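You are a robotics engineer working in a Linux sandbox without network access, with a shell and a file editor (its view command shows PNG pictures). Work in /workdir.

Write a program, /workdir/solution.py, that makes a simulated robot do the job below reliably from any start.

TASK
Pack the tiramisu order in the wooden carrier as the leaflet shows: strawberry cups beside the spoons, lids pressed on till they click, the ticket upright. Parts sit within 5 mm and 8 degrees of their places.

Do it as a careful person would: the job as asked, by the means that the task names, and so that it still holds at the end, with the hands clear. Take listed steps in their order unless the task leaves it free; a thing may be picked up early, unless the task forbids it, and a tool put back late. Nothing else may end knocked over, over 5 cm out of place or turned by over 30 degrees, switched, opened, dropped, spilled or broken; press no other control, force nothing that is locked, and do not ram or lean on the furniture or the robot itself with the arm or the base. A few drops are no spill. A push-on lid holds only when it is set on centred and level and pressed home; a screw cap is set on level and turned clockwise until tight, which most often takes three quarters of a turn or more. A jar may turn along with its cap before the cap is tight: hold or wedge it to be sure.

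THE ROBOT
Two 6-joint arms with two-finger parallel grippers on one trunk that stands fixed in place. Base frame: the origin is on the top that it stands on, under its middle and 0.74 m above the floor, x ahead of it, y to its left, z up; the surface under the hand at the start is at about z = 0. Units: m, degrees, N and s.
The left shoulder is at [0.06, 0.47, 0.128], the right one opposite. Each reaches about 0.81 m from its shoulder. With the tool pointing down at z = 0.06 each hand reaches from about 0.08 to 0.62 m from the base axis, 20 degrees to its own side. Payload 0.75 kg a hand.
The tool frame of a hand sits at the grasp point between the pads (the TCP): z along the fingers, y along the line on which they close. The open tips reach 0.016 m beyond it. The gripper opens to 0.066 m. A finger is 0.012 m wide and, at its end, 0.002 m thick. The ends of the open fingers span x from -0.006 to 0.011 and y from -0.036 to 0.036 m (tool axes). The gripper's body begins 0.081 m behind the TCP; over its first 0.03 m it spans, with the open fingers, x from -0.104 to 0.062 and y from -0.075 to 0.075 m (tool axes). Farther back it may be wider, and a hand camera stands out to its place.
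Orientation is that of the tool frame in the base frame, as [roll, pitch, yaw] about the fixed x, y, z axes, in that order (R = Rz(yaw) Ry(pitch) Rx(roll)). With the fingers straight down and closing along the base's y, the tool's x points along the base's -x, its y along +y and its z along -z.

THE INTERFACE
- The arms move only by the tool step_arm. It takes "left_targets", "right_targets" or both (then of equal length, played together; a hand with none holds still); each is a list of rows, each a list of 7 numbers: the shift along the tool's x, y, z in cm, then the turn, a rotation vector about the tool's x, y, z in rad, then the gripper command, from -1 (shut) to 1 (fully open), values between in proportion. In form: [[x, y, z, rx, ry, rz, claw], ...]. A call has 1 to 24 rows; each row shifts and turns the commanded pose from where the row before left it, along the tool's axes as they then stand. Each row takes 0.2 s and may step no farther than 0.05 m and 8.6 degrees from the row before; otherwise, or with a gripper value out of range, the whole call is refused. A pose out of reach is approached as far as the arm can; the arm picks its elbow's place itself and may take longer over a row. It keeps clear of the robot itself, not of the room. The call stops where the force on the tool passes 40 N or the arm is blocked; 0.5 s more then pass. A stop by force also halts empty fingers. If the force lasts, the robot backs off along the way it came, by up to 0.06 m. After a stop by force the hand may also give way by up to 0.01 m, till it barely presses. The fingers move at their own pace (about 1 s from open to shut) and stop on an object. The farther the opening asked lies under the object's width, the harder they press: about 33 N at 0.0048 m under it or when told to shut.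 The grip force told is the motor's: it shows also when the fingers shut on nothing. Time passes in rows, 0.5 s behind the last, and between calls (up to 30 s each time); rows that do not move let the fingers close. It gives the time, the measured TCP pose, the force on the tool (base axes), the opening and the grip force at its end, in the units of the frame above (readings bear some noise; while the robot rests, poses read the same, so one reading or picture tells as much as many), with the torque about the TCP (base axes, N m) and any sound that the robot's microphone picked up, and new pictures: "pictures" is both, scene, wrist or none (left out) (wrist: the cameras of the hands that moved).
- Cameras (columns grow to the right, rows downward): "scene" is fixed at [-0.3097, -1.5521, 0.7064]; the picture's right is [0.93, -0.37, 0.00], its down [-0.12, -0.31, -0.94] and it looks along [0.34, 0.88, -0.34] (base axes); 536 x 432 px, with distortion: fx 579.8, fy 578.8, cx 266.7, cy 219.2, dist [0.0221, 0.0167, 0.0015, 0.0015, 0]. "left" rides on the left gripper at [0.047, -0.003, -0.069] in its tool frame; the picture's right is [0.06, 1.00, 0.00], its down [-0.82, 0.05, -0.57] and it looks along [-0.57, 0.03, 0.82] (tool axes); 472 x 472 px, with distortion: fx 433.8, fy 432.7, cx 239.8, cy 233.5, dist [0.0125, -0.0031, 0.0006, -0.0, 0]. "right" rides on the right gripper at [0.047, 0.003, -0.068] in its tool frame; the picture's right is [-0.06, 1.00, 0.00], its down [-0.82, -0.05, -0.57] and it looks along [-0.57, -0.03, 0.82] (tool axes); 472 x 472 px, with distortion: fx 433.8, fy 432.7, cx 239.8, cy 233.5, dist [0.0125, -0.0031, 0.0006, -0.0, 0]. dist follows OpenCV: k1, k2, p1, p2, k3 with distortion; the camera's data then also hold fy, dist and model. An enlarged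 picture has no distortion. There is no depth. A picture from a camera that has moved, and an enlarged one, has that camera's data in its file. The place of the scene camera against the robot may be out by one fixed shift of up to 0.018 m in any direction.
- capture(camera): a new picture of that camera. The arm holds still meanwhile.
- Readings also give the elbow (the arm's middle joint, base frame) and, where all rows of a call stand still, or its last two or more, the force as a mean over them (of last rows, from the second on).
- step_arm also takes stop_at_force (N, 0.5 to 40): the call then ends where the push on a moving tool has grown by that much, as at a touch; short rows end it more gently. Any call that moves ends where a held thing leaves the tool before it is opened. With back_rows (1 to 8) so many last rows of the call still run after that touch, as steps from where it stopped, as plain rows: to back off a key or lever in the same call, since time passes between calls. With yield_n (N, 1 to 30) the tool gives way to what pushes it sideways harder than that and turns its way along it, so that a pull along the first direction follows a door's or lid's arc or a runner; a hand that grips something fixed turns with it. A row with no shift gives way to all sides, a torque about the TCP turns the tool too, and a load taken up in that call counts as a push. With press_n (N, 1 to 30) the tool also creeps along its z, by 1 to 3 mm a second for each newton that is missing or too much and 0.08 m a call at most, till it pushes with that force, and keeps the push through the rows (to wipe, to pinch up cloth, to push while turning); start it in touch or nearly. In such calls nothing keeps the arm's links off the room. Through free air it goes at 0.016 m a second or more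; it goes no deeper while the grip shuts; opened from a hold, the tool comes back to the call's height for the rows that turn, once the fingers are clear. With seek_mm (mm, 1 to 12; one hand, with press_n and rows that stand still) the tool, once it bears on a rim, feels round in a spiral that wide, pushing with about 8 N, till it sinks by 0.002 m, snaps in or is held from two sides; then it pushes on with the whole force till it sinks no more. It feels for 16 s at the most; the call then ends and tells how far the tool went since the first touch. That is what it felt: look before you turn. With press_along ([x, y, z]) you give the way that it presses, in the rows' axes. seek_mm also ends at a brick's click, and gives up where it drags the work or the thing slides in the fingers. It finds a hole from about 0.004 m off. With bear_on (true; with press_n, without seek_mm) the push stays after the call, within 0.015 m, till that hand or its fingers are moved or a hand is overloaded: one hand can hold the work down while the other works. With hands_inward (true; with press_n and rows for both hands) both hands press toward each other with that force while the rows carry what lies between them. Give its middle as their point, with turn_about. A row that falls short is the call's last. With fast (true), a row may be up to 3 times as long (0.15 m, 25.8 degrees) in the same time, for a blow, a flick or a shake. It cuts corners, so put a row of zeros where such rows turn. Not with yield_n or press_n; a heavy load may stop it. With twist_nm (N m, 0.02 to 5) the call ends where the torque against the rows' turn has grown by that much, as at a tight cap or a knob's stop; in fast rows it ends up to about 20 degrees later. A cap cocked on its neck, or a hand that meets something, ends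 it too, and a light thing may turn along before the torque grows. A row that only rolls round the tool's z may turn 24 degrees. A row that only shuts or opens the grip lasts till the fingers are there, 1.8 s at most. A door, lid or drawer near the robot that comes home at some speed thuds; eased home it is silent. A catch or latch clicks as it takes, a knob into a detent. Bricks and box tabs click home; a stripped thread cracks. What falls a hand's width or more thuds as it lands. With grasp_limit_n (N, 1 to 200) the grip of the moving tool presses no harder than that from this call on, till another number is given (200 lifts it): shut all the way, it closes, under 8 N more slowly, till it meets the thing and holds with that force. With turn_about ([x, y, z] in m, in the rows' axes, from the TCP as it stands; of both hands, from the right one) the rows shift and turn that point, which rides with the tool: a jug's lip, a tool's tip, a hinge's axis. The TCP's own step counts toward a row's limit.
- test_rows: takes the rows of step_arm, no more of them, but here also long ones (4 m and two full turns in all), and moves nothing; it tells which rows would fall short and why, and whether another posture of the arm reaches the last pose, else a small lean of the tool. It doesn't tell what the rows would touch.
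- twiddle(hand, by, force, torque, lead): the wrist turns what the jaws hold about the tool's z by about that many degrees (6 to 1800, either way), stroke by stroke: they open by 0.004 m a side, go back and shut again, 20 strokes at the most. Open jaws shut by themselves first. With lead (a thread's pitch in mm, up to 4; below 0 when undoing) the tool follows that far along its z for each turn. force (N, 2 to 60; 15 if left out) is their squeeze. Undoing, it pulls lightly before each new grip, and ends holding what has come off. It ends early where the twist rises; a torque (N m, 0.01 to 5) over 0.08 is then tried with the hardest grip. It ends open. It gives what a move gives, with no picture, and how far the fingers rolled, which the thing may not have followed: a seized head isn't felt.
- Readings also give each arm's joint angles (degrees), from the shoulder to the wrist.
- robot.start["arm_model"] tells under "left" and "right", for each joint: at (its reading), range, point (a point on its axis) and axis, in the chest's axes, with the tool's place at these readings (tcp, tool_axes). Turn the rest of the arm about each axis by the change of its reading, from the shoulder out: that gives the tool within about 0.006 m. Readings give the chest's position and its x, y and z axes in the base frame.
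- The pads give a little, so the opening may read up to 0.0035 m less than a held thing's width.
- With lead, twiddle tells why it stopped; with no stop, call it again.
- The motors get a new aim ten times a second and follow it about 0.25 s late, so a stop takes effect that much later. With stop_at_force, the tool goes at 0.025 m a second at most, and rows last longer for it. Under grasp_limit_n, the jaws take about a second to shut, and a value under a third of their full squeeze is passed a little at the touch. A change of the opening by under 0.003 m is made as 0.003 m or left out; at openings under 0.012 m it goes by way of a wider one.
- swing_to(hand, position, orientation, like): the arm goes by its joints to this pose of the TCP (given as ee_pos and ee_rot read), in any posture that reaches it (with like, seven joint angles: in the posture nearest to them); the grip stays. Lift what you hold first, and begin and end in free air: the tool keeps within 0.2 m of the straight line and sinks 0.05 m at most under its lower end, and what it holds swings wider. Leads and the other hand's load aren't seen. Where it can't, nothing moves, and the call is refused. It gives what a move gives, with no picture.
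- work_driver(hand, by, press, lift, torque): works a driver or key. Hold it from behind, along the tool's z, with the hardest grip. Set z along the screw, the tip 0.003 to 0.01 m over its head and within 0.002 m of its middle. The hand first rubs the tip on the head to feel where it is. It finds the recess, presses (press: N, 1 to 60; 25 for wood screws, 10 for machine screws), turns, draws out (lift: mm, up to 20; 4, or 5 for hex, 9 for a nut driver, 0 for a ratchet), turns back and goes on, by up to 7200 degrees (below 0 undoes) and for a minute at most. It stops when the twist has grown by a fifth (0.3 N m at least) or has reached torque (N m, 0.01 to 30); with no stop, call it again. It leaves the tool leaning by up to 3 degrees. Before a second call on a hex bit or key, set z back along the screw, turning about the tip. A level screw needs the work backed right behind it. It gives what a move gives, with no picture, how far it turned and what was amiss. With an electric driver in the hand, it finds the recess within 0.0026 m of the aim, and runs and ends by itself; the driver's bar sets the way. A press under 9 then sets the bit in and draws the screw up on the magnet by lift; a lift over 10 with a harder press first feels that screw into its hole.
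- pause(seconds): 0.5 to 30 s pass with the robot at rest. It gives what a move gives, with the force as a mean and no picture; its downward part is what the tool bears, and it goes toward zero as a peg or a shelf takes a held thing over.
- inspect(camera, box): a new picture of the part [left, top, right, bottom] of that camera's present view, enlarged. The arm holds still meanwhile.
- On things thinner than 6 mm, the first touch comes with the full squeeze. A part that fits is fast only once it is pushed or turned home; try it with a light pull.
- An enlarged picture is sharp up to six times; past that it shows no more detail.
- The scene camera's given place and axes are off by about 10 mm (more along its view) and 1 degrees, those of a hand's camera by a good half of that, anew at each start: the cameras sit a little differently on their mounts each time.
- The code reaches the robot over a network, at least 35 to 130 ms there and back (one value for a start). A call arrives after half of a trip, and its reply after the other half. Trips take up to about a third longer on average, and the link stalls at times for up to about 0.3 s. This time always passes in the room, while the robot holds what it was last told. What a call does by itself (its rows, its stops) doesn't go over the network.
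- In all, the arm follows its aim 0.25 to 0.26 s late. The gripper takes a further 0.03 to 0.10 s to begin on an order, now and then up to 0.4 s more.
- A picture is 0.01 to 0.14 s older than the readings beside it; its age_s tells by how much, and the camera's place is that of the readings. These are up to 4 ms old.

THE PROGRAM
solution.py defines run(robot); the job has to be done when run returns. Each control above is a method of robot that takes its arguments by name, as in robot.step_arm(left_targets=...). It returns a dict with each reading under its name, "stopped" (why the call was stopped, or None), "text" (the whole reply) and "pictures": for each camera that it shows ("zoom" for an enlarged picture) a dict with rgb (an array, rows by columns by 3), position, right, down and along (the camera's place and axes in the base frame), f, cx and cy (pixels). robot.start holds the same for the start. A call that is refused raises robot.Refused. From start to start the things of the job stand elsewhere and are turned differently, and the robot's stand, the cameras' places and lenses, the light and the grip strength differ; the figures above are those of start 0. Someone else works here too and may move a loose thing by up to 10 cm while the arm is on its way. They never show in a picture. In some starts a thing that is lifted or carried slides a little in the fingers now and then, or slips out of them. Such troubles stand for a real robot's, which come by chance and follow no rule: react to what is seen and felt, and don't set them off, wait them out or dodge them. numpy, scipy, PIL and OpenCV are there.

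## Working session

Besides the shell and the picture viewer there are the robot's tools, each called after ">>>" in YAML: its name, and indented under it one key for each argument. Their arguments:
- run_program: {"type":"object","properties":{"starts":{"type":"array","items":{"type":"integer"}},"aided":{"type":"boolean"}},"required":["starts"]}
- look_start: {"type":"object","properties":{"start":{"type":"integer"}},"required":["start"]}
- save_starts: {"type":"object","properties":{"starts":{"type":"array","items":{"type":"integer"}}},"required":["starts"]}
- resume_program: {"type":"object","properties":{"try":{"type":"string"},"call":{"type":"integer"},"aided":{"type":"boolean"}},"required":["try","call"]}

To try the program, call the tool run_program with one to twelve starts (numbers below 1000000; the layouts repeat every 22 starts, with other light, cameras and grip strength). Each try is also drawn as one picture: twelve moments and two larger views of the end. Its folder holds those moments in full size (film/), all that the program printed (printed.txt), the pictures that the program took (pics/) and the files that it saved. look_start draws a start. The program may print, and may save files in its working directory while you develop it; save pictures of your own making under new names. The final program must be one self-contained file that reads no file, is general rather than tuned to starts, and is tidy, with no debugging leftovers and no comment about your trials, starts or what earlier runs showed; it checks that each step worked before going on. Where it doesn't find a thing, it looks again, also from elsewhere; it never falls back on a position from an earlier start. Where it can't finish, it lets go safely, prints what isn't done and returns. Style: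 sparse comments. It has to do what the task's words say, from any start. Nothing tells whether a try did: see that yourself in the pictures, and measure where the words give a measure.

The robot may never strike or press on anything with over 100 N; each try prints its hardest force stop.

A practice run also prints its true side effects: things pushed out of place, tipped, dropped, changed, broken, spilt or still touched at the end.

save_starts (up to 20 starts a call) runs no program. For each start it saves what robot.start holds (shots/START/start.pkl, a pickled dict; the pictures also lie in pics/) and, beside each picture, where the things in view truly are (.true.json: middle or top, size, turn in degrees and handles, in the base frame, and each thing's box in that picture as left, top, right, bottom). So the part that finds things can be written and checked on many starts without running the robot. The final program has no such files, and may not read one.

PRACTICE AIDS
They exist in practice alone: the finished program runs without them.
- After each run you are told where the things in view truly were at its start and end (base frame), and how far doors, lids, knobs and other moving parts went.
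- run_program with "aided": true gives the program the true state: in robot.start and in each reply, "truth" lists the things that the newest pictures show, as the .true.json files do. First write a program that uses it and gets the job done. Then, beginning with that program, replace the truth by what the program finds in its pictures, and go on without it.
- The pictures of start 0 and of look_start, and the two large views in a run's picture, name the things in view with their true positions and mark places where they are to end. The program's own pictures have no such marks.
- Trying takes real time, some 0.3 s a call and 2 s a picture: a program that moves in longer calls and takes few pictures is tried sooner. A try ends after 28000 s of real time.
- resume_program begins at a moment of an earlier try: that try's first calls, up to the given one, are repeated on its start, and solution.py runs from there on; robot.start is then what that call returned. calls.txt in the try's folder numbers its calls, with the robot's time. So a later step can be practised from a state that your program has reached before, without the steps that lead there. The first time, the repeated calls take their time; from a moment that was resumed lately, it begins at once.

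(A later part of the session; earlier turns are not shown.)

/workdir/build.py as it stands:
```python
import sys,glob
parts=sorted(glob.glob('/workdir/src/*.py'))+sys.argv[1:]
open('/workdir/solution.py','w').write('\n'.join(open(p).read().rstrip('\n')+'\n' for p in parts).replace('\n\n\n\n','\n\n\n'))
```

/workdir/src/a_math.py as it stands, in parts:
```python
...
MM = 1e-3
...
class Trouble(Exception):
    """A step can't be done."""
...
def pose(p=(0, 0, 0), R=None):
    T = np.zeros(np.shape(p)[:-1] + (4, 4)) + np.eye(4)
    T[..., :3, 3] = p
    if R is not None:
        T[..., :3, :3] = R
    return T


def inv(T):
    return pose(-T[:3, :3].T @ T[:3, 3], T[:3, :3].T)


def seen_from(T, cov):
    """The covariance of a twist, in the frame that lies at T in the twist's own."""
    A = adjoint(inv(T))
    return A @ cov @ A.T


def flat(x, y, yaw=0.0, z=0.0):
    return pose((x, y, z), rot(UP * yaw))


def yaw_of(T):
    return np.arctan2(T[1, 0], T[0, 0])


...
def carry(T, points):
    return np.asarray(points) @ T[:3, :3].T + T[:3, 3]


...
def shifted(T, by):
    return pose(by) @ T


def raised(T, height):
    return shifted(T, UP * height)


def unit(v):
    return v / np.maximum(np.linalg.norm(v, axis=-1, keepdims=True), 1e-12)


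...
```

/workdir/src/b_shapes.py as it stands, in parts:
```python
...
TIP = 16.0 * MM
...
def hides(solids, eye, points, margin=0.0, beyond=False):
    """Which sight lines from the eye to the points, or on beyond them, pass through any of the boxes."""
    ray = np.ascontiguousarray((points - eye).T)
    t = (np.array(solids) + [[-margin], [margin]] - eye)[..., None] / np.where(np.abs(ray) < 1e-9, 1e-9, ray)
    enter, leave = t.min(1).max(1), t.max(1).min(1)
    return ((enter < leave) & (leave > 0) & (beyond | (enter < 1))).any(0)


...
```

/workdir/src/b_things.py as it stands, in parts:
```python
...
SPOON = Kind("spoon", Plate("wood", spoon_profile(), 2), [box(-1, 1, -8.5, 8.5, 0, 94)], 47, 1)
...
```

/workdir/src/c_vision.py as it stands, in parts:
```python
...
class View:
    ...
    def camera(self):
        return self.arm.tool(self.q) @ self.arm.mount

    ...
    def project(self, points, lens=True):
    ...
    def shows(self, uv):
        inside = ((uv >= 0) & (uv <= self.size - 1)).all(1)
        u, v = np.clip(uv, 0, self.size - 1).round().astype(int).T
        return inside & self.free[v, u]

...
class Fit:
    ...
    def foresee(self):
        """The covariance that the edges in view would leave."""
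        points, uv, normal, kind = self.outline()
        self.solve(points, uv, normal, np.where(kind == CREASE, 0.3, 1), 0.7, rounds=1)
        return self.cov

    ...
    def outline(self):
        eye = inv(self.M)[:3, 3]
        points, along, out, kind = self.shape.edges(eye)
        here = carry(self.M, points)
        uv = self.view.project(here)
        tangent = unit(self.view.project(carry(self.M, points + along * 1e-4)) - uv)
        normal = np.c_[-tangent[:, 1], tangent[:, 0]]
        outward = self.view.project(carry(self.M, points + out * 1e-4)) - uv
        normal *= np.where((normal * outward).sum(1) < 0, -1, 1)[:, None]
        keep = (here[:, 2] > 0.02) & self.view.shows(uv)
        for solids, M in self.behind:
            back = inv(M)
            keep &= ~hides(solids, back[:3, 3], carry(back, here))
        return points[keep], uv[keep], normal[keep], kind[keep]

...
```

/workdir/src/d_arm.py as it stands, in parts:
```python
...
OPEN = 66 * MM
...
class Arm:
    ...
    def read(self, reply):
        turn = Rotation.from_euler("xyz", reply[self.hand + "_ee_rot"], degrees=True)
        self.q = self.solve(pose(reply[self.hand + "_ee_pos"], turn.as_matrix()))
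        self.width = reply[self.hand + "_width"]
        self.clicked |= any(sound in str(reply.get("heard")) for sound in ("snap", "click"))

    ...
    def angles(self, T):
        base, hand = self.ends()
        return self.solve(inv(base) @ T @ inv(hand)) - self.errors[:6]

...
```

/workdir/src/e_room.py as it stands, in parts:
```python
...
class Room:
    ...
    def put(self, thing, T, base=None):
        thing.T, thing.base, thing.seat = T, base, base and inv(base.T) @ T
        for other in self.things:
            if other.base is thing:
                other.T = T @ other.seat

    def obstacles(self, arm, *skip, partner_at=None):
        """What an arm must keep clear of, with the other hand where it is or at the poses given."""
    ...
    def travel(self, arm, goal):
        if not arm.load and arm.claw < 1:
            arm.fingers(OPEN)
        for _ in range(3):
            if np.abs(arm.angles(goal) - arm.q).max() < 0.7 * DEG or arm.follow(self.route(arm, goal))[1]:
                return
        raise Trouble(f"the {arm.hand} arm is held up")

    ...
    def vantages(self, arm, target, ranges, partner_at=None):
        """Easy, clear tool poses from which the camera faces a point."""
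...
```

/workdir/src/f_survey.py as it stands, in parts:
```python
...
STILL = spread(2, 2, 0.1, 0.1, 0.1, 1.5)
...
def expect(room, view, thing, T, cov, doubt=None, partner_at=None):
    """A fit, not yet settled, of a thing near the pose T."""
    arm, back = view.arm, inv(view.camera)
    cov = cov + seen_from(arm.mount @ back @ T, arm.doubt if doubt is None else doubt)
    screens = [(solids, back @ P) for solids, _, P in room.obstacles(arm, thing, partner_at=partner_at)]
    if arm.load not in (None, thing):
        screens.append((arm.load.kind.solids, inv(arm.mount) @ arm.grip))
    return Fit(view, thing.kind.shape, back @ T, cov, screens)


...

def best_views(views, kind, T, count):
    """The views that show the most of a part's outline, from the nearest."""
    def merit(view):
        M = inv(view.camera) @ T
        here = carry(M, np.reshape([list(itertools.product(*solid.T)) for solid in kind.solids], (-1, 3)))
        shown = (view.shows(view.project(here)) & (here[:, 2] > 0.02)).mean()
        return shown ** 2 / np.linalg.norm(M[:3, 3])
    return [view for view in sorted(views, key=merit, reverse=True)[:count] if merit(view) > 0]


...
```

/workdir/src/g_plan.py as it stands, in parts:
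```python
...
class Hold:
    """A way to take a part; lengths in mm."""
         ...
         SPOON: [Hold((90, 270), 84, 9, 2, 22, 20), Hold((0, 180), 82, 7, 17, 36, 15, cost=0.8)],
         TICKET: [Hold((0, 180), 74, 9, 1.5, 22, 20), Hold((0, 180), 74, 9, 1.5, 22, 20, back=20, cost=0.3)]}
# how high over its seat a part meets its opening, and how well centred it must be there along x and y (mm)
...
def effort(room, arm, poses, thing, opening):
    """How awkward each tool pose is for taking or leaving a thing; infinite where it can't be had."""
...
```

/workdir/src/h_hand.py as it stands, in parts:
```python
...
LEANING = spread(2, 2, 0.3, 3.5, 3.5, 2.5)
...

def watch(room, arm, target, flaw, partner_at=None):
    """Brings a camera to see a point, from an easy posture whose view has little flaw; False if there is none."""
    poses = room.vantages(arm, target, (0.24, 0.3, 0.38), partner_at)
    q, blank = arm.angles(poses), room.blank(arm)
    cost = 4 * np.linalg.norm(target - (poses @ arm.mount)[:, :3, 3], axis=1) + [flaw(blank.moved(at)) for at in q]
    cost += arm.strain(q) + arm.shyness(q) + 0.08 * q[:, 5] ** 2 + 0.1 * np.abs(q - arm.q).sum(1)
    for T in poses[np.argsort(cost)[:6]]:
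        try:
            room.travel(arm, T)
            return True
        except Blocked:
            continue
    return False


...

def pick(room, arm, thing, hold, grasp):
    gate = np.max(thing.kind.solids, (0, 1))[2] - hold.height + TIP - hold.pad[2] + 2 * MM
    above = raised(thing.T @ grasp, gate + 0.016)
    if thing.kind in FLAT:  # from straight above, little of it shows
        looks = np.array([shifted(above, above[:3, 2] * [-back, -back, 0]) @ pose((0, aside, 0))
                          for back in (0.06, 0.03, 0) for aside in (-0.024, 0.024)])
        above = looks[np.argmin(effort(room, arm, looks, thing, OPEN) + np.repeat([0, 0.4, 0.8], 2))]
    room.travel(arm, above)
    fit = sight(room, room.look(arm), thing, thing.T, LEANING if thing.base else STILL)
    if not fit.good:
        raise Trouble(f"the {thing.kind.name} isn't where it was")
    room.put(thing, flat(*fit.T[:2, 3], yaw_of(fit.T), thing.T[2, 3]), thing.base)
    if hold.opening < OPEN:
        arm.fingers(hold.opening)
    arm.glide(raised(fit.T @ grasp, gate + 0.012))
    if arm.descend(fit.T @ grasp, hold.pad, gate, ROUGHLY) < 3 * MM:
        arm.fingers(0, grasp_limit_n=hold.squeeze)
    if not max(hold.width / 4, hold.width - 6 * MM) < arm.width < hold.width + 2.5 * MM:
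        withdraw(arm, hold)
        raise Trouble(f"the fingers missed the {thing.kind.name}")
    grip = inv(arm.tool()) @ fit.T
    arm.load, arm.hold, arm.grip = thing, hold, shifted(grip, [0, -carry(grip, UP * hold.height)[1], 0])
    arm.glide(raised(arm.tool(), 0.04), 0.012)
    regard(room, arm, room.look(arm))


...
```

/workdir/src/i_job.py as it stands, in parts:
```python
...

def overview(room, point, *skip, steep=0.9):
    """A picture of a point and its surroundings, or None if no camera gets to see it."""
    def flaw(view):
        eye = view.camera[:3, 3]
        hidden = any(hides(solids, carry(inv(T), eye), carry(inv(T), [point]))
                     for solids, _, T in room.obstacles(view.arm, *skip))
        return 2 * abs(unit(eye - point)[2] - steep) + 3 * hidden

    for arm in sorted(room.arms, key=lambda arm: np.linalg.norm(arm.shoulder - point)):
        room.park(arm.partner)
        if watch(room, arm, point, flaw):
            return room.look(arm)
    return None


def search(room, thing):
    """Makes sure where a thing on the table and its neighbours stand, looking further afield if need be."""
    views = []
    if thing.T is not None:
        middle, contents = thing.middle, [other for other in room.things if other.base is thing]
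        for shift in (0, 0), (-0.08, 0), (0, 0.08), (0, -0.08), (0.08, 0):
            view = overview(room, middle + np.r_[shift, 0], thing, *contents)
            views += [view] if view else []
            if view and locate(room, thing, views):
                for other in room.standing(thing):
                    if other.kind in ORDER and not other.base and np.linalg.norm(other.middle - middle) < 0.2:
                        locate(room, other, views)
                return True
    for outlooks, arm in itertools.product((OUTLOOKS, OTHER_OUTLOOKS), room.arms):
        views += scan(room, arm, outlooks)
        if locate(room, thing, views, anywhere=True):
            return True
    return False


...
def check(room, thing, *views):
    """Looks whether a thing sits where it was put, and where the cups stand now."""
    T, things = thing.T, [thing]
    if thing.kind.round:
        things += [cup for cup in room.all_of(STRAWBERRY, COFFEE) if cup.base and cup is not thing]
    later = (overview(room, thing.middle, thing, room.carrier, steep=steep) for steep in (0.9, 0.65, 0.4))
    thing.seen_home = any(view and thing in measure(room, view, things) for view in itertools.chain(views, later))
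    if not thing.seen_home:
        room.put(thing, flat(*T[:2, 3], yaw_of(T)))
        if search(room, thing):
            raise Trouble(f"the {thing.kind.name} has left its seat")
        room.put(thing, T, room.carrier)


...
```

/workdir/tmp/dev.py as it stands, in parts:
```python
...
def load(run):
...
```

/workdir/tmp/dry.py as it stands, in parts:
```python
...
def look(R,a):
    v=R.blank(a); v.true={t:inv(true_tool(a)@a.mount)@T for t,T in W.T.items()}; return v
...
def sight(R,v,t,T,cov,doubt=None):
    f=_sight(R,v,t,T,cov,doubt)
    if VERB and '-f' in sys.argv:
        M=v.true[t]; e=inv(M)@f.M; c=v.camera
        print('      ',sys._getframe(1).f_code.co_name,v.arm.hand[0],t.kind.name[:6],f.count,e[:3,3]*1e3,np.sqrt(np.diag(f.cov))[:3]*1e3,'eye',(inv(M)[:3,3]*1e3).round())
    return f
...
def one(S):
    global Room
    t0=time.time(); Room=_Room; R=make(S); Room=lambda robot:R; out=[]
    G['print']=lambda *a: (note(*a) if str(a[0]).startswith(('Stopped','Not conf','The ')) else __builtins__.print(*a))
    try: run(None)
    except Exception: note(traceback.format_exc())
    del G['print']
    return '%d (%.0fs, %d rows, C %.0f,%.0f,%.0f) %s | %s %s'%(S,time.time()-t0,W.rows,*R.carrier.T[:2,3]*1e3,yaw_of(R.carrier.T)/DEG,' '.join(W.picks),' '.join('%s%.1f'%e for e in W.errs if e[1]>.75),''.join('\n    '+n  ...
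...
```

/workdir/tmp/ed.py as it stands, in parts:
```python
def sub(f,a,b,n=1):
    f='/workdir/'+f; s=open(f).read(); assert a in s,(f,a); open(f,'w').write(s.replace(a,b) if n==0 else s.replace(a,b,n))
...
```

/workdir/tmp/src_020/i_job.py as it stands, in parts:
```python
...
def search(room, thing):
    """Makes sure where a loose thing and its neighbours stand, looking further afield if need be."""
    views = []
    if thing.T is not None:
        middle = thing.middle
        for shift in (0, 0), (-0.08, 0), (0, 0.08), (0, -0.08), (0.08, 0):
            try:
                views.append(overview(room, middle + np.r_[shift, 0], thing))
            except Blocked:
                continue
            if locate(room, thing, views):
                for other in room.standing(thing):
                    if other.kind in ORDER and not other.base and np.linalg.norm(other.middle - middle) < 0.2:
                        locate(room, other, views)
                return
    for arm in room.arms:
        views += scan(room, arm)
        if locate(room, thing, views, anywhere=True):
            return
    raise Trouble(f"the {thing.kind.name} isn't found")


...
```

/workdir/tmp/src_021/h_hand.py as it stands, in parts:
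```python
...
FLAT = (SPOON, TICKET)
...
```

```bash
cd /workdir; cp -r src tmp/src_023; cat tmp/ed.py; python3 - <<'E'
exec(open('/workdir/tmp/ed.py').read())
sub('src/c_vision.py','''        for solids, M in self.behind:
            back = inv(M)
            keep &= ~hides(solids, back[:3, 3], carry(back, here))
''','''        for solids, M, alike in self.behind:  # no edge shows against a thing that looks alike
            back = inv(M)
            keep &= ~hides(solids, back[:3, 3], carry(back, here), alike * 4 * MM, alike)
''')
sub('src/f_survey.py','''    screens = [(solids, back @ P) for solids, _, P in room.obstacles(arm, thing, partner_at=partner_at)]
    if arm.load not in (None, thing):
        screens.append((arm.load.kind.solids, inv(arm.mount) @ arm.grip))
''','''    screens = [(solids, back @ P, thing.kind is SPOON and solids is SPOON.solids)
               for solids, _, P in room.obstacles(arm, thing, partner_at=partner_at)]
    if arm.load not in (None, thing):
        screens.append((arm.load.kind.solids, inv(arm.mount) @ arm.grip, False))
''')
sub('src/f_survey.py','''def best_views(views, kind, T, count):
    """The views that show the most of a part's outline, from the nearest."""
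    def merit(view):
        M = inv(view.camera) @ T
        here = carry(M, np.reshape([list(itertools.product(*solid.T)) for solid in kind.solids], (-1, 3)))
        shown = (view.shows(view.project(here)) & (here[:, 2] > 0.02)).mean()
        return shown ** 2 / np.linalg.norm(M[:3, 3])
    return [view for view in sorted(views, key=merit, reverse=True)[:count] if merit(view) > 0]
''','''def coverage(view, kind, T):
    """The share of a part's corners that lie in a view."""
    corners = np.reshape([list(itertools.product(*solid.T)) for solid in kind.solids], (-1, 3))
    here = carry(inv(view.camera) @ T, corners)
    return (view.shows(view.project(here)) & (here[:, 2] > 0.02)).mean()


def best_views(views, kind, T, count):
    """The views that show the most of a part, from the nearest."""
    def merit(view):
        return coverage(view, kind, T) ** 2 / np.linalg.norm((view.camera - T)[:3, 3])
    return [view for view in sorted(views, key=merit, reverse=True)[:count] if coverage(view, kind, T) > 0.3]
''')
sub('src/i_job.py','''def overview(room, point, *skip, steep=0.9):
    """A picture of a point and its surroundings, or None if no camera gets to see it."""
    def flaw(view):
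        eye = view.camera[:3, 3]
        hidden = any(hides(solids, carry(inv(T), eye), carry(inv(T), [point]))
                     for solids, _, T in room.obstacles(view.arm, *skip))
        return 2 * abs(unit(eye - point)[2] - steep) + 3 * hidden
''','''def overview(room, thing, shift=(0, 0, 0), steep=0.9):
    """A picture of a thing's place, or of one so far from it; None if no camera gets to see that."""
    point, skip = thing.middle + shift, [thing, thing.base] + [t for t in room.things if t.base is thing]

    def flaw(view):
        eye = view.camera[:3, 3]
        hidden = any(hides(solids, carry(inv(T), eye), carry(inv(T), [point]))
                     for solids, _, T in room.obstacles(view.arm, *skip))
        shown = coverage(view, thing.kind, shifted(thing.T, shift))
        return 2 * abs(unit(eye - point)[2] - steep) + 3 * (hidden - shown)
''')
sub('src/i_job.py','''        middle, contents = thing.middle, [other for other in room.things if other.base is thing]
        for shift in (0, 0), (-0.08, 0), (0, 0.08), (0, -0.08), (0.08, 0):
            view = overview(room, middle + np.r_[shift, 0], thing, *contents)
''','''        middle = thing.middle
        for x, y in (0, 0), (-0.08, 0), (0, 0.08), (0, -0.08), (0.08, 0):
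            view = overview(room, thing, (x, y, 0))
''')
sub('src/i_job.py',"overview(room, thing.middle, thing, room.carrier, steep=steep)","overview(room, thing, steep=steep)")
sub('src/g_plan.py',"[Hold((0, 180), 74, 9, 1.5, 22, 20), Hold((0, 180), 74, 9, 1.5, 22, 20, back=20, cost=0.3)]","[Hold((0, 180), 74, 9, 0.6, 22, 20), Hold((0, 180), 74, 9, 0.6, 22, 20, back=20, cost=0.3)]")
sub('src/h_hand.py','''def watch(room, arm, target, flaw, partner_at=None):
    """Brings a camera to see a point, from an easy posture whose view has little flaw; False if there is none."""
    poses = room.vantages(arm, target, (0.24, 0.3, 0.38), partner_at)
''','''def watch(room, arm, target, flaw, partner_at=None, ranges=(0.24, 0.3, 0.38)):
    """Brings a camera to see a point, from an easy posture whose view has little flaw; False if there is none."""
    poses = room.vantages(arm, target, ranges, partner_at)
''')
sub('src/h_hand.py','''def pick(room, arm, thing, hold, grasp):
    gate = np.max(thing.kind.solids, (0, 1))[2] - hold.height + TIP - hold.pad[2] + 2 * MM
    above = raised(thing.T @ grasp, gate + 0.016)
    if thing.kind in FLAT:  # from straight above, little of it shows
        looks = np.array([shifted(above, above[:3, 2] * [-back, -back, 0]) @ pose((0, aside, 0))
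                          for back in (0.06, 0.03, 0) for aside in (-0.024, 0.024)])
        above = looks[np.argmin(effort(room, arm, looks, thing, OPEN) + np.repeat([0, 0.4, 0.8], 2))]
    room.travel(arm, above)
    fit = sight(room, room.look(arm), thing, thing.T, LEANING if thing.base else STILL)
    if not fit.good:
        raise Trouble(f"the {thing.kind.name} isn't where it was")
    room.put(thing, flat(*fit.T[:2, 3], yaw_of(fit.T), thing.T[2, 3]), thing.base)
''','''def peer(room, arm, thing, near):
    """Brings the camera to where a flat thing shows well, in a posture not far from a given one."""
    top = raised(pose(), 1.6 * thing.kind.height)

    def flaw(view):
        fit = expect(room, view, thing, thing.T, LEANING)
        unknown = np.sqrt(np.diag(seen_from(top, fit.foresee()))[:3].sum())
        return unknown / MM + 60 / (len(fit.outline()[0]) + 10) + 0.5 * np.abs(view.q - near).sum()

    return watch(room, arm, thing.middle, flaw, ranges=(0.17, 0.21, 0.26))


def pick(room, arm, thing, hold, grasp):
    gate = np.max(thing.kind.solids, (0, 1))[2] - hold.height + TIP - hold.pad[2] + 2 * MM
    above = raised(thing.T @ grasp, gate + 0.016)
    if not (thing.kind in FLAT and peer(room, arm, thing, arm.angles(above))):
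        room.travel(arm, above)
    fit = sight(room, room.look(arm), thing, thing.T, LEANING if thing.base else STILL)
    if not fit.good:
        raise Trouble(f"the {thing.kind.name} isn't where it was")
    room.put(thing, flat(*fit.T[:2, 3], yaw_of(fit.T), thing.T[2, 3]), thing.base)
    if thing.kind in FLAT:
        room.travel(arm, raised(fit.T @ grasp, gate + 0.016))
''')
E
cat tmp/dry.py
```

```text
def sub(f,a,b,n=1):
    f='/workdir/'+f; s=open(f).read(); assert a in s,(f,a); open(f,'w').write(s.replace(a,b) if n==0 else s.replace(a,b,n))
def cut(f,a,b,new):
    f='/workdir/'+f; s=open(f).read(); i=s.index(a); j=s.index(b,i) if b else len(s); open(f,'w').write(s[:i]+new+s[j:])
# dry.py [-v] layouts... : kinematic dry run; layouts >= 22 are jittered copies
exec(open('/workdir/tmp/dev.py').read())
import traceback
VERB='-v' in sys.argv
class W: pass
def gap2(a,b):
    pts=np.vstack([np.linspace(p,q,12) for s in a.kind.solids for p,q in itertools.combinations([np.r_[c,0.002] for c in itertools.product(*s.T[:2])],2)]) if not a.kind.round else circle(.028,.002,16)[0]
    return min(distance(s*[1,1,0]+[[0,0,-1],[0,0,1]],carry(inv(flat(*b.T[:2,3],yaw_of(b.T)))@a.T,pts),b.kind.round).min() for s in b.kind.solids)
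def make(S):
    R=layout(S%22); rng=W.rng=np.random.default_rng(S); base=layout(1); off=R.rack.T[:3,3]-base.rack.T[:3,3]
    loose=[R.carrier]+R.things[3:13]; done=[R.rack,R.leaflet]+[t for t in loose if t.T is not None and S<22]
    for t,b in zip(loose,[base.carrier]+base.things[3:13]):
        if t in done: continue
        T0=t.T if t.T is not None else shifted(b.T,off)
        for i in range(2000):
            yaw=yaw_of(T0)+rng.normal()*8*DEG if t is R.carrier and rng.random()<.6 else rng.uniform(-np.pi,np.pi)
            t.T=flat(*(T0[:2,3]+rng.uniform(-1,1,2)*(.02 if t is R.carrier else .035)*(1+i/30)),yaw)
            if all(min(gap2(t,o),gap2(o,t))>.012 for o in done) and all(np.linalg.norm(t.T[:2,3]-a.shoulder[:2])>(.142 if t.kind.round else .17) for a in R.arms) and np.hypot(*t.T[:2,3])>.11: break
        done.append(t)
    for thing,y in zip(R.all_of(TICKET)+R.all_of(SPOON),(RACK_TICKET,)+RACK_SLOTS): R.put(thing,R.rack.T@flat(0,y*MM,-np.pi/2,RACK_FLOOR),R.rack)
    W.T={t:t.T@(twist(np.r_[0,0,0,rng.choice([-1,1],2)*2*DEG*[1,t.kind is SPOON][::-1][0],0]) if t.kind in FLAT else np.eye(4)) for t in R.things}
    for t in R.things[2:]+[R.carrier]:
        if not t.base: R.put(t,t.T@flat(*rng.normal(size=2)*.7*MM,0.003*rng.normal()))
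    for a in R.arms: a.true=rng.normal(size=6)*.045*DEG; a.doubt=spread(1.2,1.2,1.2,.3,.3,.3); a.held=None; a.grey=np.zeros(2)
    W.R=R; W.notes=[]; W.errs=[]; W.picks=[]; W.rows=0; W.gap=1
    return R
def note(*a):
    s=' '.join(map(str,a)); W.notes.append(s)
    if VERB: print('  *',s)
def true_tool(a,q=None): return a.tool((a.q if q is None else q)+a.true)
def move(a,q):
    a.q=q
    if a.held: W.T[a.held]=true_tool(a)@a.tgrip
def follow(a,path,pace=0.04,**k):
    path=np.array(path); R=W.R; W.rows+=len(a.paced(np.vstack([a.q,path]),pace))
    if a.strain(path).max()>1.1: note('strain %.2f'%a.strain(path).max(),a.hand,W.step,sys._getframe(2).f_code.co_name)
    g=clearance(a,a.tool(path),hand_balls(a.width),R.obstacles(a,*[W.thing]),-1).min()
    if g<-0.001: note('gap %.0f'%(g*1e3),a.hand,W.step,sys._getframe(2).f_code.co_name)
    move(a,path[-1]+W.rng.normal(size=6)*.1*DEG); return {},True
Arm.follow=follow
TOL={ICE:(2,1.5),HOLDER:(1.6,1.6),STRAWBERRY:(3.5,3.5),COFFEE:(3.5,3.5),LID:(2,2),SPOON:(1.15,3),TICKET:(1.5,.95)}
def seat_of(t,T):
    S=[W.T[W.R.carrier]@s for s in seats(t.kind)]; return min(S,key=lambda s:apart(s,T))
def descend(a,goal,point,gate,gauge):
    up=raised(goal,gate); follow(a,a.angles(blend(a.tool(),up,[.5,1])),.005); move(a,a.angles(up))
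    if a.held:
        t=a.held; T=W.T[t]; s=seat_of(t,T)
        if apart(s,T)<.02:
            e=(inv(s)@T)[:2,3]/MM; r=np.abs(e/TOL[t.kind]).max(); W.errs.append((t.kind.name[:3],r))
            if VERB: print('   entry',e)
            if r>1: return gate
    follow(a,a.angles(blend(up,goal,[.5,1])),.005); move(a,a.angles(goal)); return 0.
Arm.descend=descend
def fingers(a,w,**k):
    a.claw=2*min(w/OPEN,1)-1; a.width=w
    if w==0 and W.hold and not a.held:
        t=W.thing; a.held=t; a.width=W.hold.width; G=inv(true_tool(a))@W.T[t]; P=pose(W.hold.pad)
        G=P@twist(W.rng.normal(size=6)*[.7*MM,0,.7*MM,0,1*DEG,0])@inv(P)@G
        a.tgrip=shifted(G,[0,-carry(G,UP*W.hold.height)[1],0]); move(a,a.q)
    elif w>0 and a.held:
        t=a.held; a.held=None; s=seat_of(t,W.T[t]); T=W.T[t]
        W.T[t]=s@flat(0,0,0 if t.kind.round else round(yaw_of(inv(s)@T)/np.pi)*np.pi) if apart(s,T)<.006 else flat(*T[:2,3],yaw_of(T),RACK_FLOOR*(t.kind in FLAT))
Arm.fingers=fingers
def press(a,p): a.clicked=True
Arm.press=press
def look(R,a):
    v=R.blank(a); v.true={t:inv(true_tool(a)@a.mount)@T for t,T in W.T.items()}; return v
Room.look=look
def settle(f,reach):
    M=min([M for t,M in f.view.true.items() if t.kind.shape is f.shape],key=lambda M:np.linalg.norm((M-f.M)[:3,3]))
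    k=[t.kind for t in W.T if t.kind.shape is f.shape][0]
    yaws=np.arange(0,360,1 if k.round else 360 if k is CARRIER else 180)*DEG; Ms=M@pose(np.zeros((len(yaws),3)),about(2,yaws)); M=Ms[np.argmin(np.abs(Ms-f.M).sum((1,2)))]
    bias=W.rng.normal(size=3)*.25
    for i in range(3):
        p,uv,n,kind=f.outline()
        if len(p)<8: return f
        f.solve(p,f.view.project(carry(M,p))+n*bias[2]+bias[:2],n,np.where(kind==CREASE,.3,1),3 if i==0 else .7)
    f.count=int((kind!=CREASE).sum()); f.support=f.edged=f.count/max(f.count,8); return f
Fit.settle=settle
def locate(R,t,views,anywhere=False):
    if t.base is None:
        T=W.T[t]; R.put(t,flat(*T[:2,3]+W.rng.normal(size=2)*.7*MM,yaw_of(T)))
    return True
def survey(R): pass
_pick=pick
def pick(R,a,t,h,g):
    W.thing,W.hold=t,h; W.picks.append('%s%+d%s'%(a.hand[0],round(-np.arcsin(g[2,0])/DEG),'e'*HOLDS[t.kind].index(h)))
    if VERB: print(W.step,W.picks[-1])
    try: _pick(R,a,t,h,g)
    finally: W.hold=None
_pack=pack
def pack(R,k,s):
    W.step=k.name[:3]+str(sum(t.base is R.carrier for t in R.all_of(k))); W.thing=None; _pack(R,k,s)
_rec=recover
def recover(R,seat,tr): note('TROUBLE',W.step,tr); _rec(R,seat,tr)
_watch=watch
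def watch(R,a,*x,**k):
    r=_watch(R,a,*x,**k)
    if not r and sys._getframe(1).f_code.co_name=='onlook': note('no onlook',W.step)
    return r
_sight=sight
def sight(R,v,t,T,cov,doubt=None):
    f=_sight(R,v,t,T,cov,doubt)
    if VERB and '-f' in sys.argv:
        M=v.true[t]; e=inv(M)@f.M; c=v.camera
        print('      ',sys._getframe(1).f_code.co_name,v.arm.hand[0],t.kind.name[:6],f.count,e[:3,3]*1e3,np.sqrt(np.diag(f.cov))[:3]*1e3,'eye',(inv(M)[:3,3]*1e3).round())
    return f
_Room=Room
def one(S):
    global Room
    t0=time.time(); Room=_Room; R=make(S); Room=lambda robot:R; out=[]
    G['print']=lambda *a: (note(*a) if str(a[0]).startswith(('Stopped','Not conf','The ')) else __builtins__.print(*a))
    try: run(None)
    except Exception: note(traceback.format_exc())
    del G['print']
    return '%d (%.0fs, %d rows, C %.0f,%.0f,%.0f) %s | %s %s'%(S,time.time()-t0,W.rows,*R.carrier.T[:2,3]*1e3,yaw_of(R.carrier.T)/DEG,' '.join(W.picks),' '.join('%s%.1f'%e for e in W.errs if e[1]>.75),''.join('\n    '+n for n in W.notes))
if __name__=='__main__':
    L=[s for a in sys.argv[1:] if a[0]!='-' for s in (range(int(a.split('-')[0]),int(a.split('-')[1])+1) if '-' in a else [int(a)])]
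    if len(L)==1: print(one(L[0]))
    else:
        import multiprocessing as mp
        with mp.Pool(2) as p:
            for r in p.imap(one,L): print(r,flush=True)
```

```bash
cd /workdir; export OMP_NUM_THREADS=1; python3 build.py tmp/logger.py; timeout 570 python3 tmp/dry.py 0-21 2>&1 | cut -c1-220
```

```text
0 (38s, 1935 rows, C 325,59,-90) l+0 l+0 r+16 r+0 l+0 r+24 r+16 r+0 r+32 r-24 l+40 l+32 l+24 l+16 l+8 |  
1 (33s, 1956 rows, C 369,76,-175) l+0 l+0 r+8 r+32 l+8 l+32 r+8 r+32 r+24 r+40 l+0 l+0 l+0 l+0 l+32 |  
2 (43s, 1972 rows, C 341,79,-90) l+0 l+0 r-32 r+8 l+16 r+32 r+24 r+8 r+40 r-24 l+32 l+24 l+16 l+8 l+8 |  
3 (37s, 1759 rows, C 289,-23,-88) l+0 l+8 r+0 r+0 r+8 r+0 r+0 r+0 r+8 r+0 l+40e l+40e l+32e l+32e l+24 |  
4 (41s, 1944 rows, C 272,65,150) l+0 l+0 r+0 r+24 r+0 r+24 r+0 r+24 r+0 r-24 l+8 l+0 l+0 l+0 l+0 |  
5 (29s, 1902 rows, C 303,81,101) l+0 l+0 r+24 r+40 r+0 r+16 r+24 r+40 r+0 r-24 l+0 l+0 l+0 l+0 l+0 |  
6 (34s, 1842 rows, C 309,0,45) l+0 l+0 r+16 r+8 r+0 r+0 r+16 r+8 r-8 r-24 l+0 l+0 l+0 l+16 l+0 |  
7 (30s, 1962 rows, C 310,100,-92) l+16 l+0 r-32 r+8 l+24 l+16 r+24 r+8 r+48 r-32 l+16 l+8 l+0 l+0 l+0 |  
8 (28s, 1904 rows, C 311,75,-84) l+0 l+0 r+16 r+0 l-8 r+24 r+16 r+0 r+40 r+24 l+32 l+24 l+24 l+16 l+0 |  
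9 (37s, 1889 rows, C 332,79,178) l+0 l+0 r+8 r+32 r+16 r+40 r+8 r+32 r+16 r-32 l+0 l+0 l+0 l+0 l+16 |  
10 (30s, 1745 rows, C 311,-0,-91) l+0 l+0 r+0 r+0 r+16 r+8 r+0 r+0 r+16 r+8 l+40e l+32e l+32e l+24e l+24 |  
11 (31s, 1941 rows, C 306,89,-88) l+0 l+0 r+24 r+8 l+16 l+32 r+24 r+8 r+40 r-24 l+24 l+16 l+8 l+0 l+0 |  
12 (34s, 1979 rows, C 301,81,-98) l+0 l+0 r+16 r+8 l-16 l+32 r+16 r+8 r+40 r-24 l+24 l+16 l+8 l+0 l+0 |  
13 (33s, 1925 rows, C 386,80,-74) l+0 l-8 l+24 r+8 l+0 r+24 r+32 r+8 r+40 r-24 l+32e l+24e l+24e l+24e l+8 | spo0.8 spo0.9 
14 (37s, 1992 rows, C 362,78,-94) l-8 l+0 r-32 r+8 l+0 r+32 r+24 r+8 r+48 r-32 l+32 l+32 l+16 l+8 l+16 |  
15 (31s, 1922 rows, C 383,44,79) l+0 l+0 r-32 r+48 r+8 r+16 r+32 r+40 r+8 r-24 l+0 l+0 l+0 l+0 l+0 |  
16 (37s, 1974 rows, C 298,129,-81) l+0 l+0 l-40 r+16 l-8 l+24 r-40 r+16 r+48 r+32 l+8 l+0 l+0 l+0 l+0 |  
17 (34s, 1903 rows, C 404,-13,-94) l+16 l+24 r+8 r+0 r+32 r+16 r+8 r+0 r+24 r-24 l+40e r+0 l+48e l+48e l+40e l-48 | spo0.8 
18 (28s, 1774 rows, C 305,-18,-88) l+0 l+8 r+0 r+0 r+8 r+0 r+0 r+0 r+8 r-8 l+40e l+40e l+32e l+32e l+24 |  
19 (36s, 1953 rows, C 334,106,-117) l+0 l+0 r+24 r+24 l+24 l+24 r+16 r+24 r+48 r-40 l+8 l+0 l+0 l+0 l+8 |  
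20 (37s, 1796 rows, C 254,-16,-93) l+0 l+0 r+0 r+0 r+8 r+8 r+0 r+0 r+8 r+0 l+32e l+32e l+24e l+24e l+16 |  
21 (30s, 1955 rows, C 306,95,-97) l+0 l+0 r+24 r+8 l+8 l+32 r+24 r+8 r+48 r-32 l+16 l+8 l+0 l+0 l+0 |  
```

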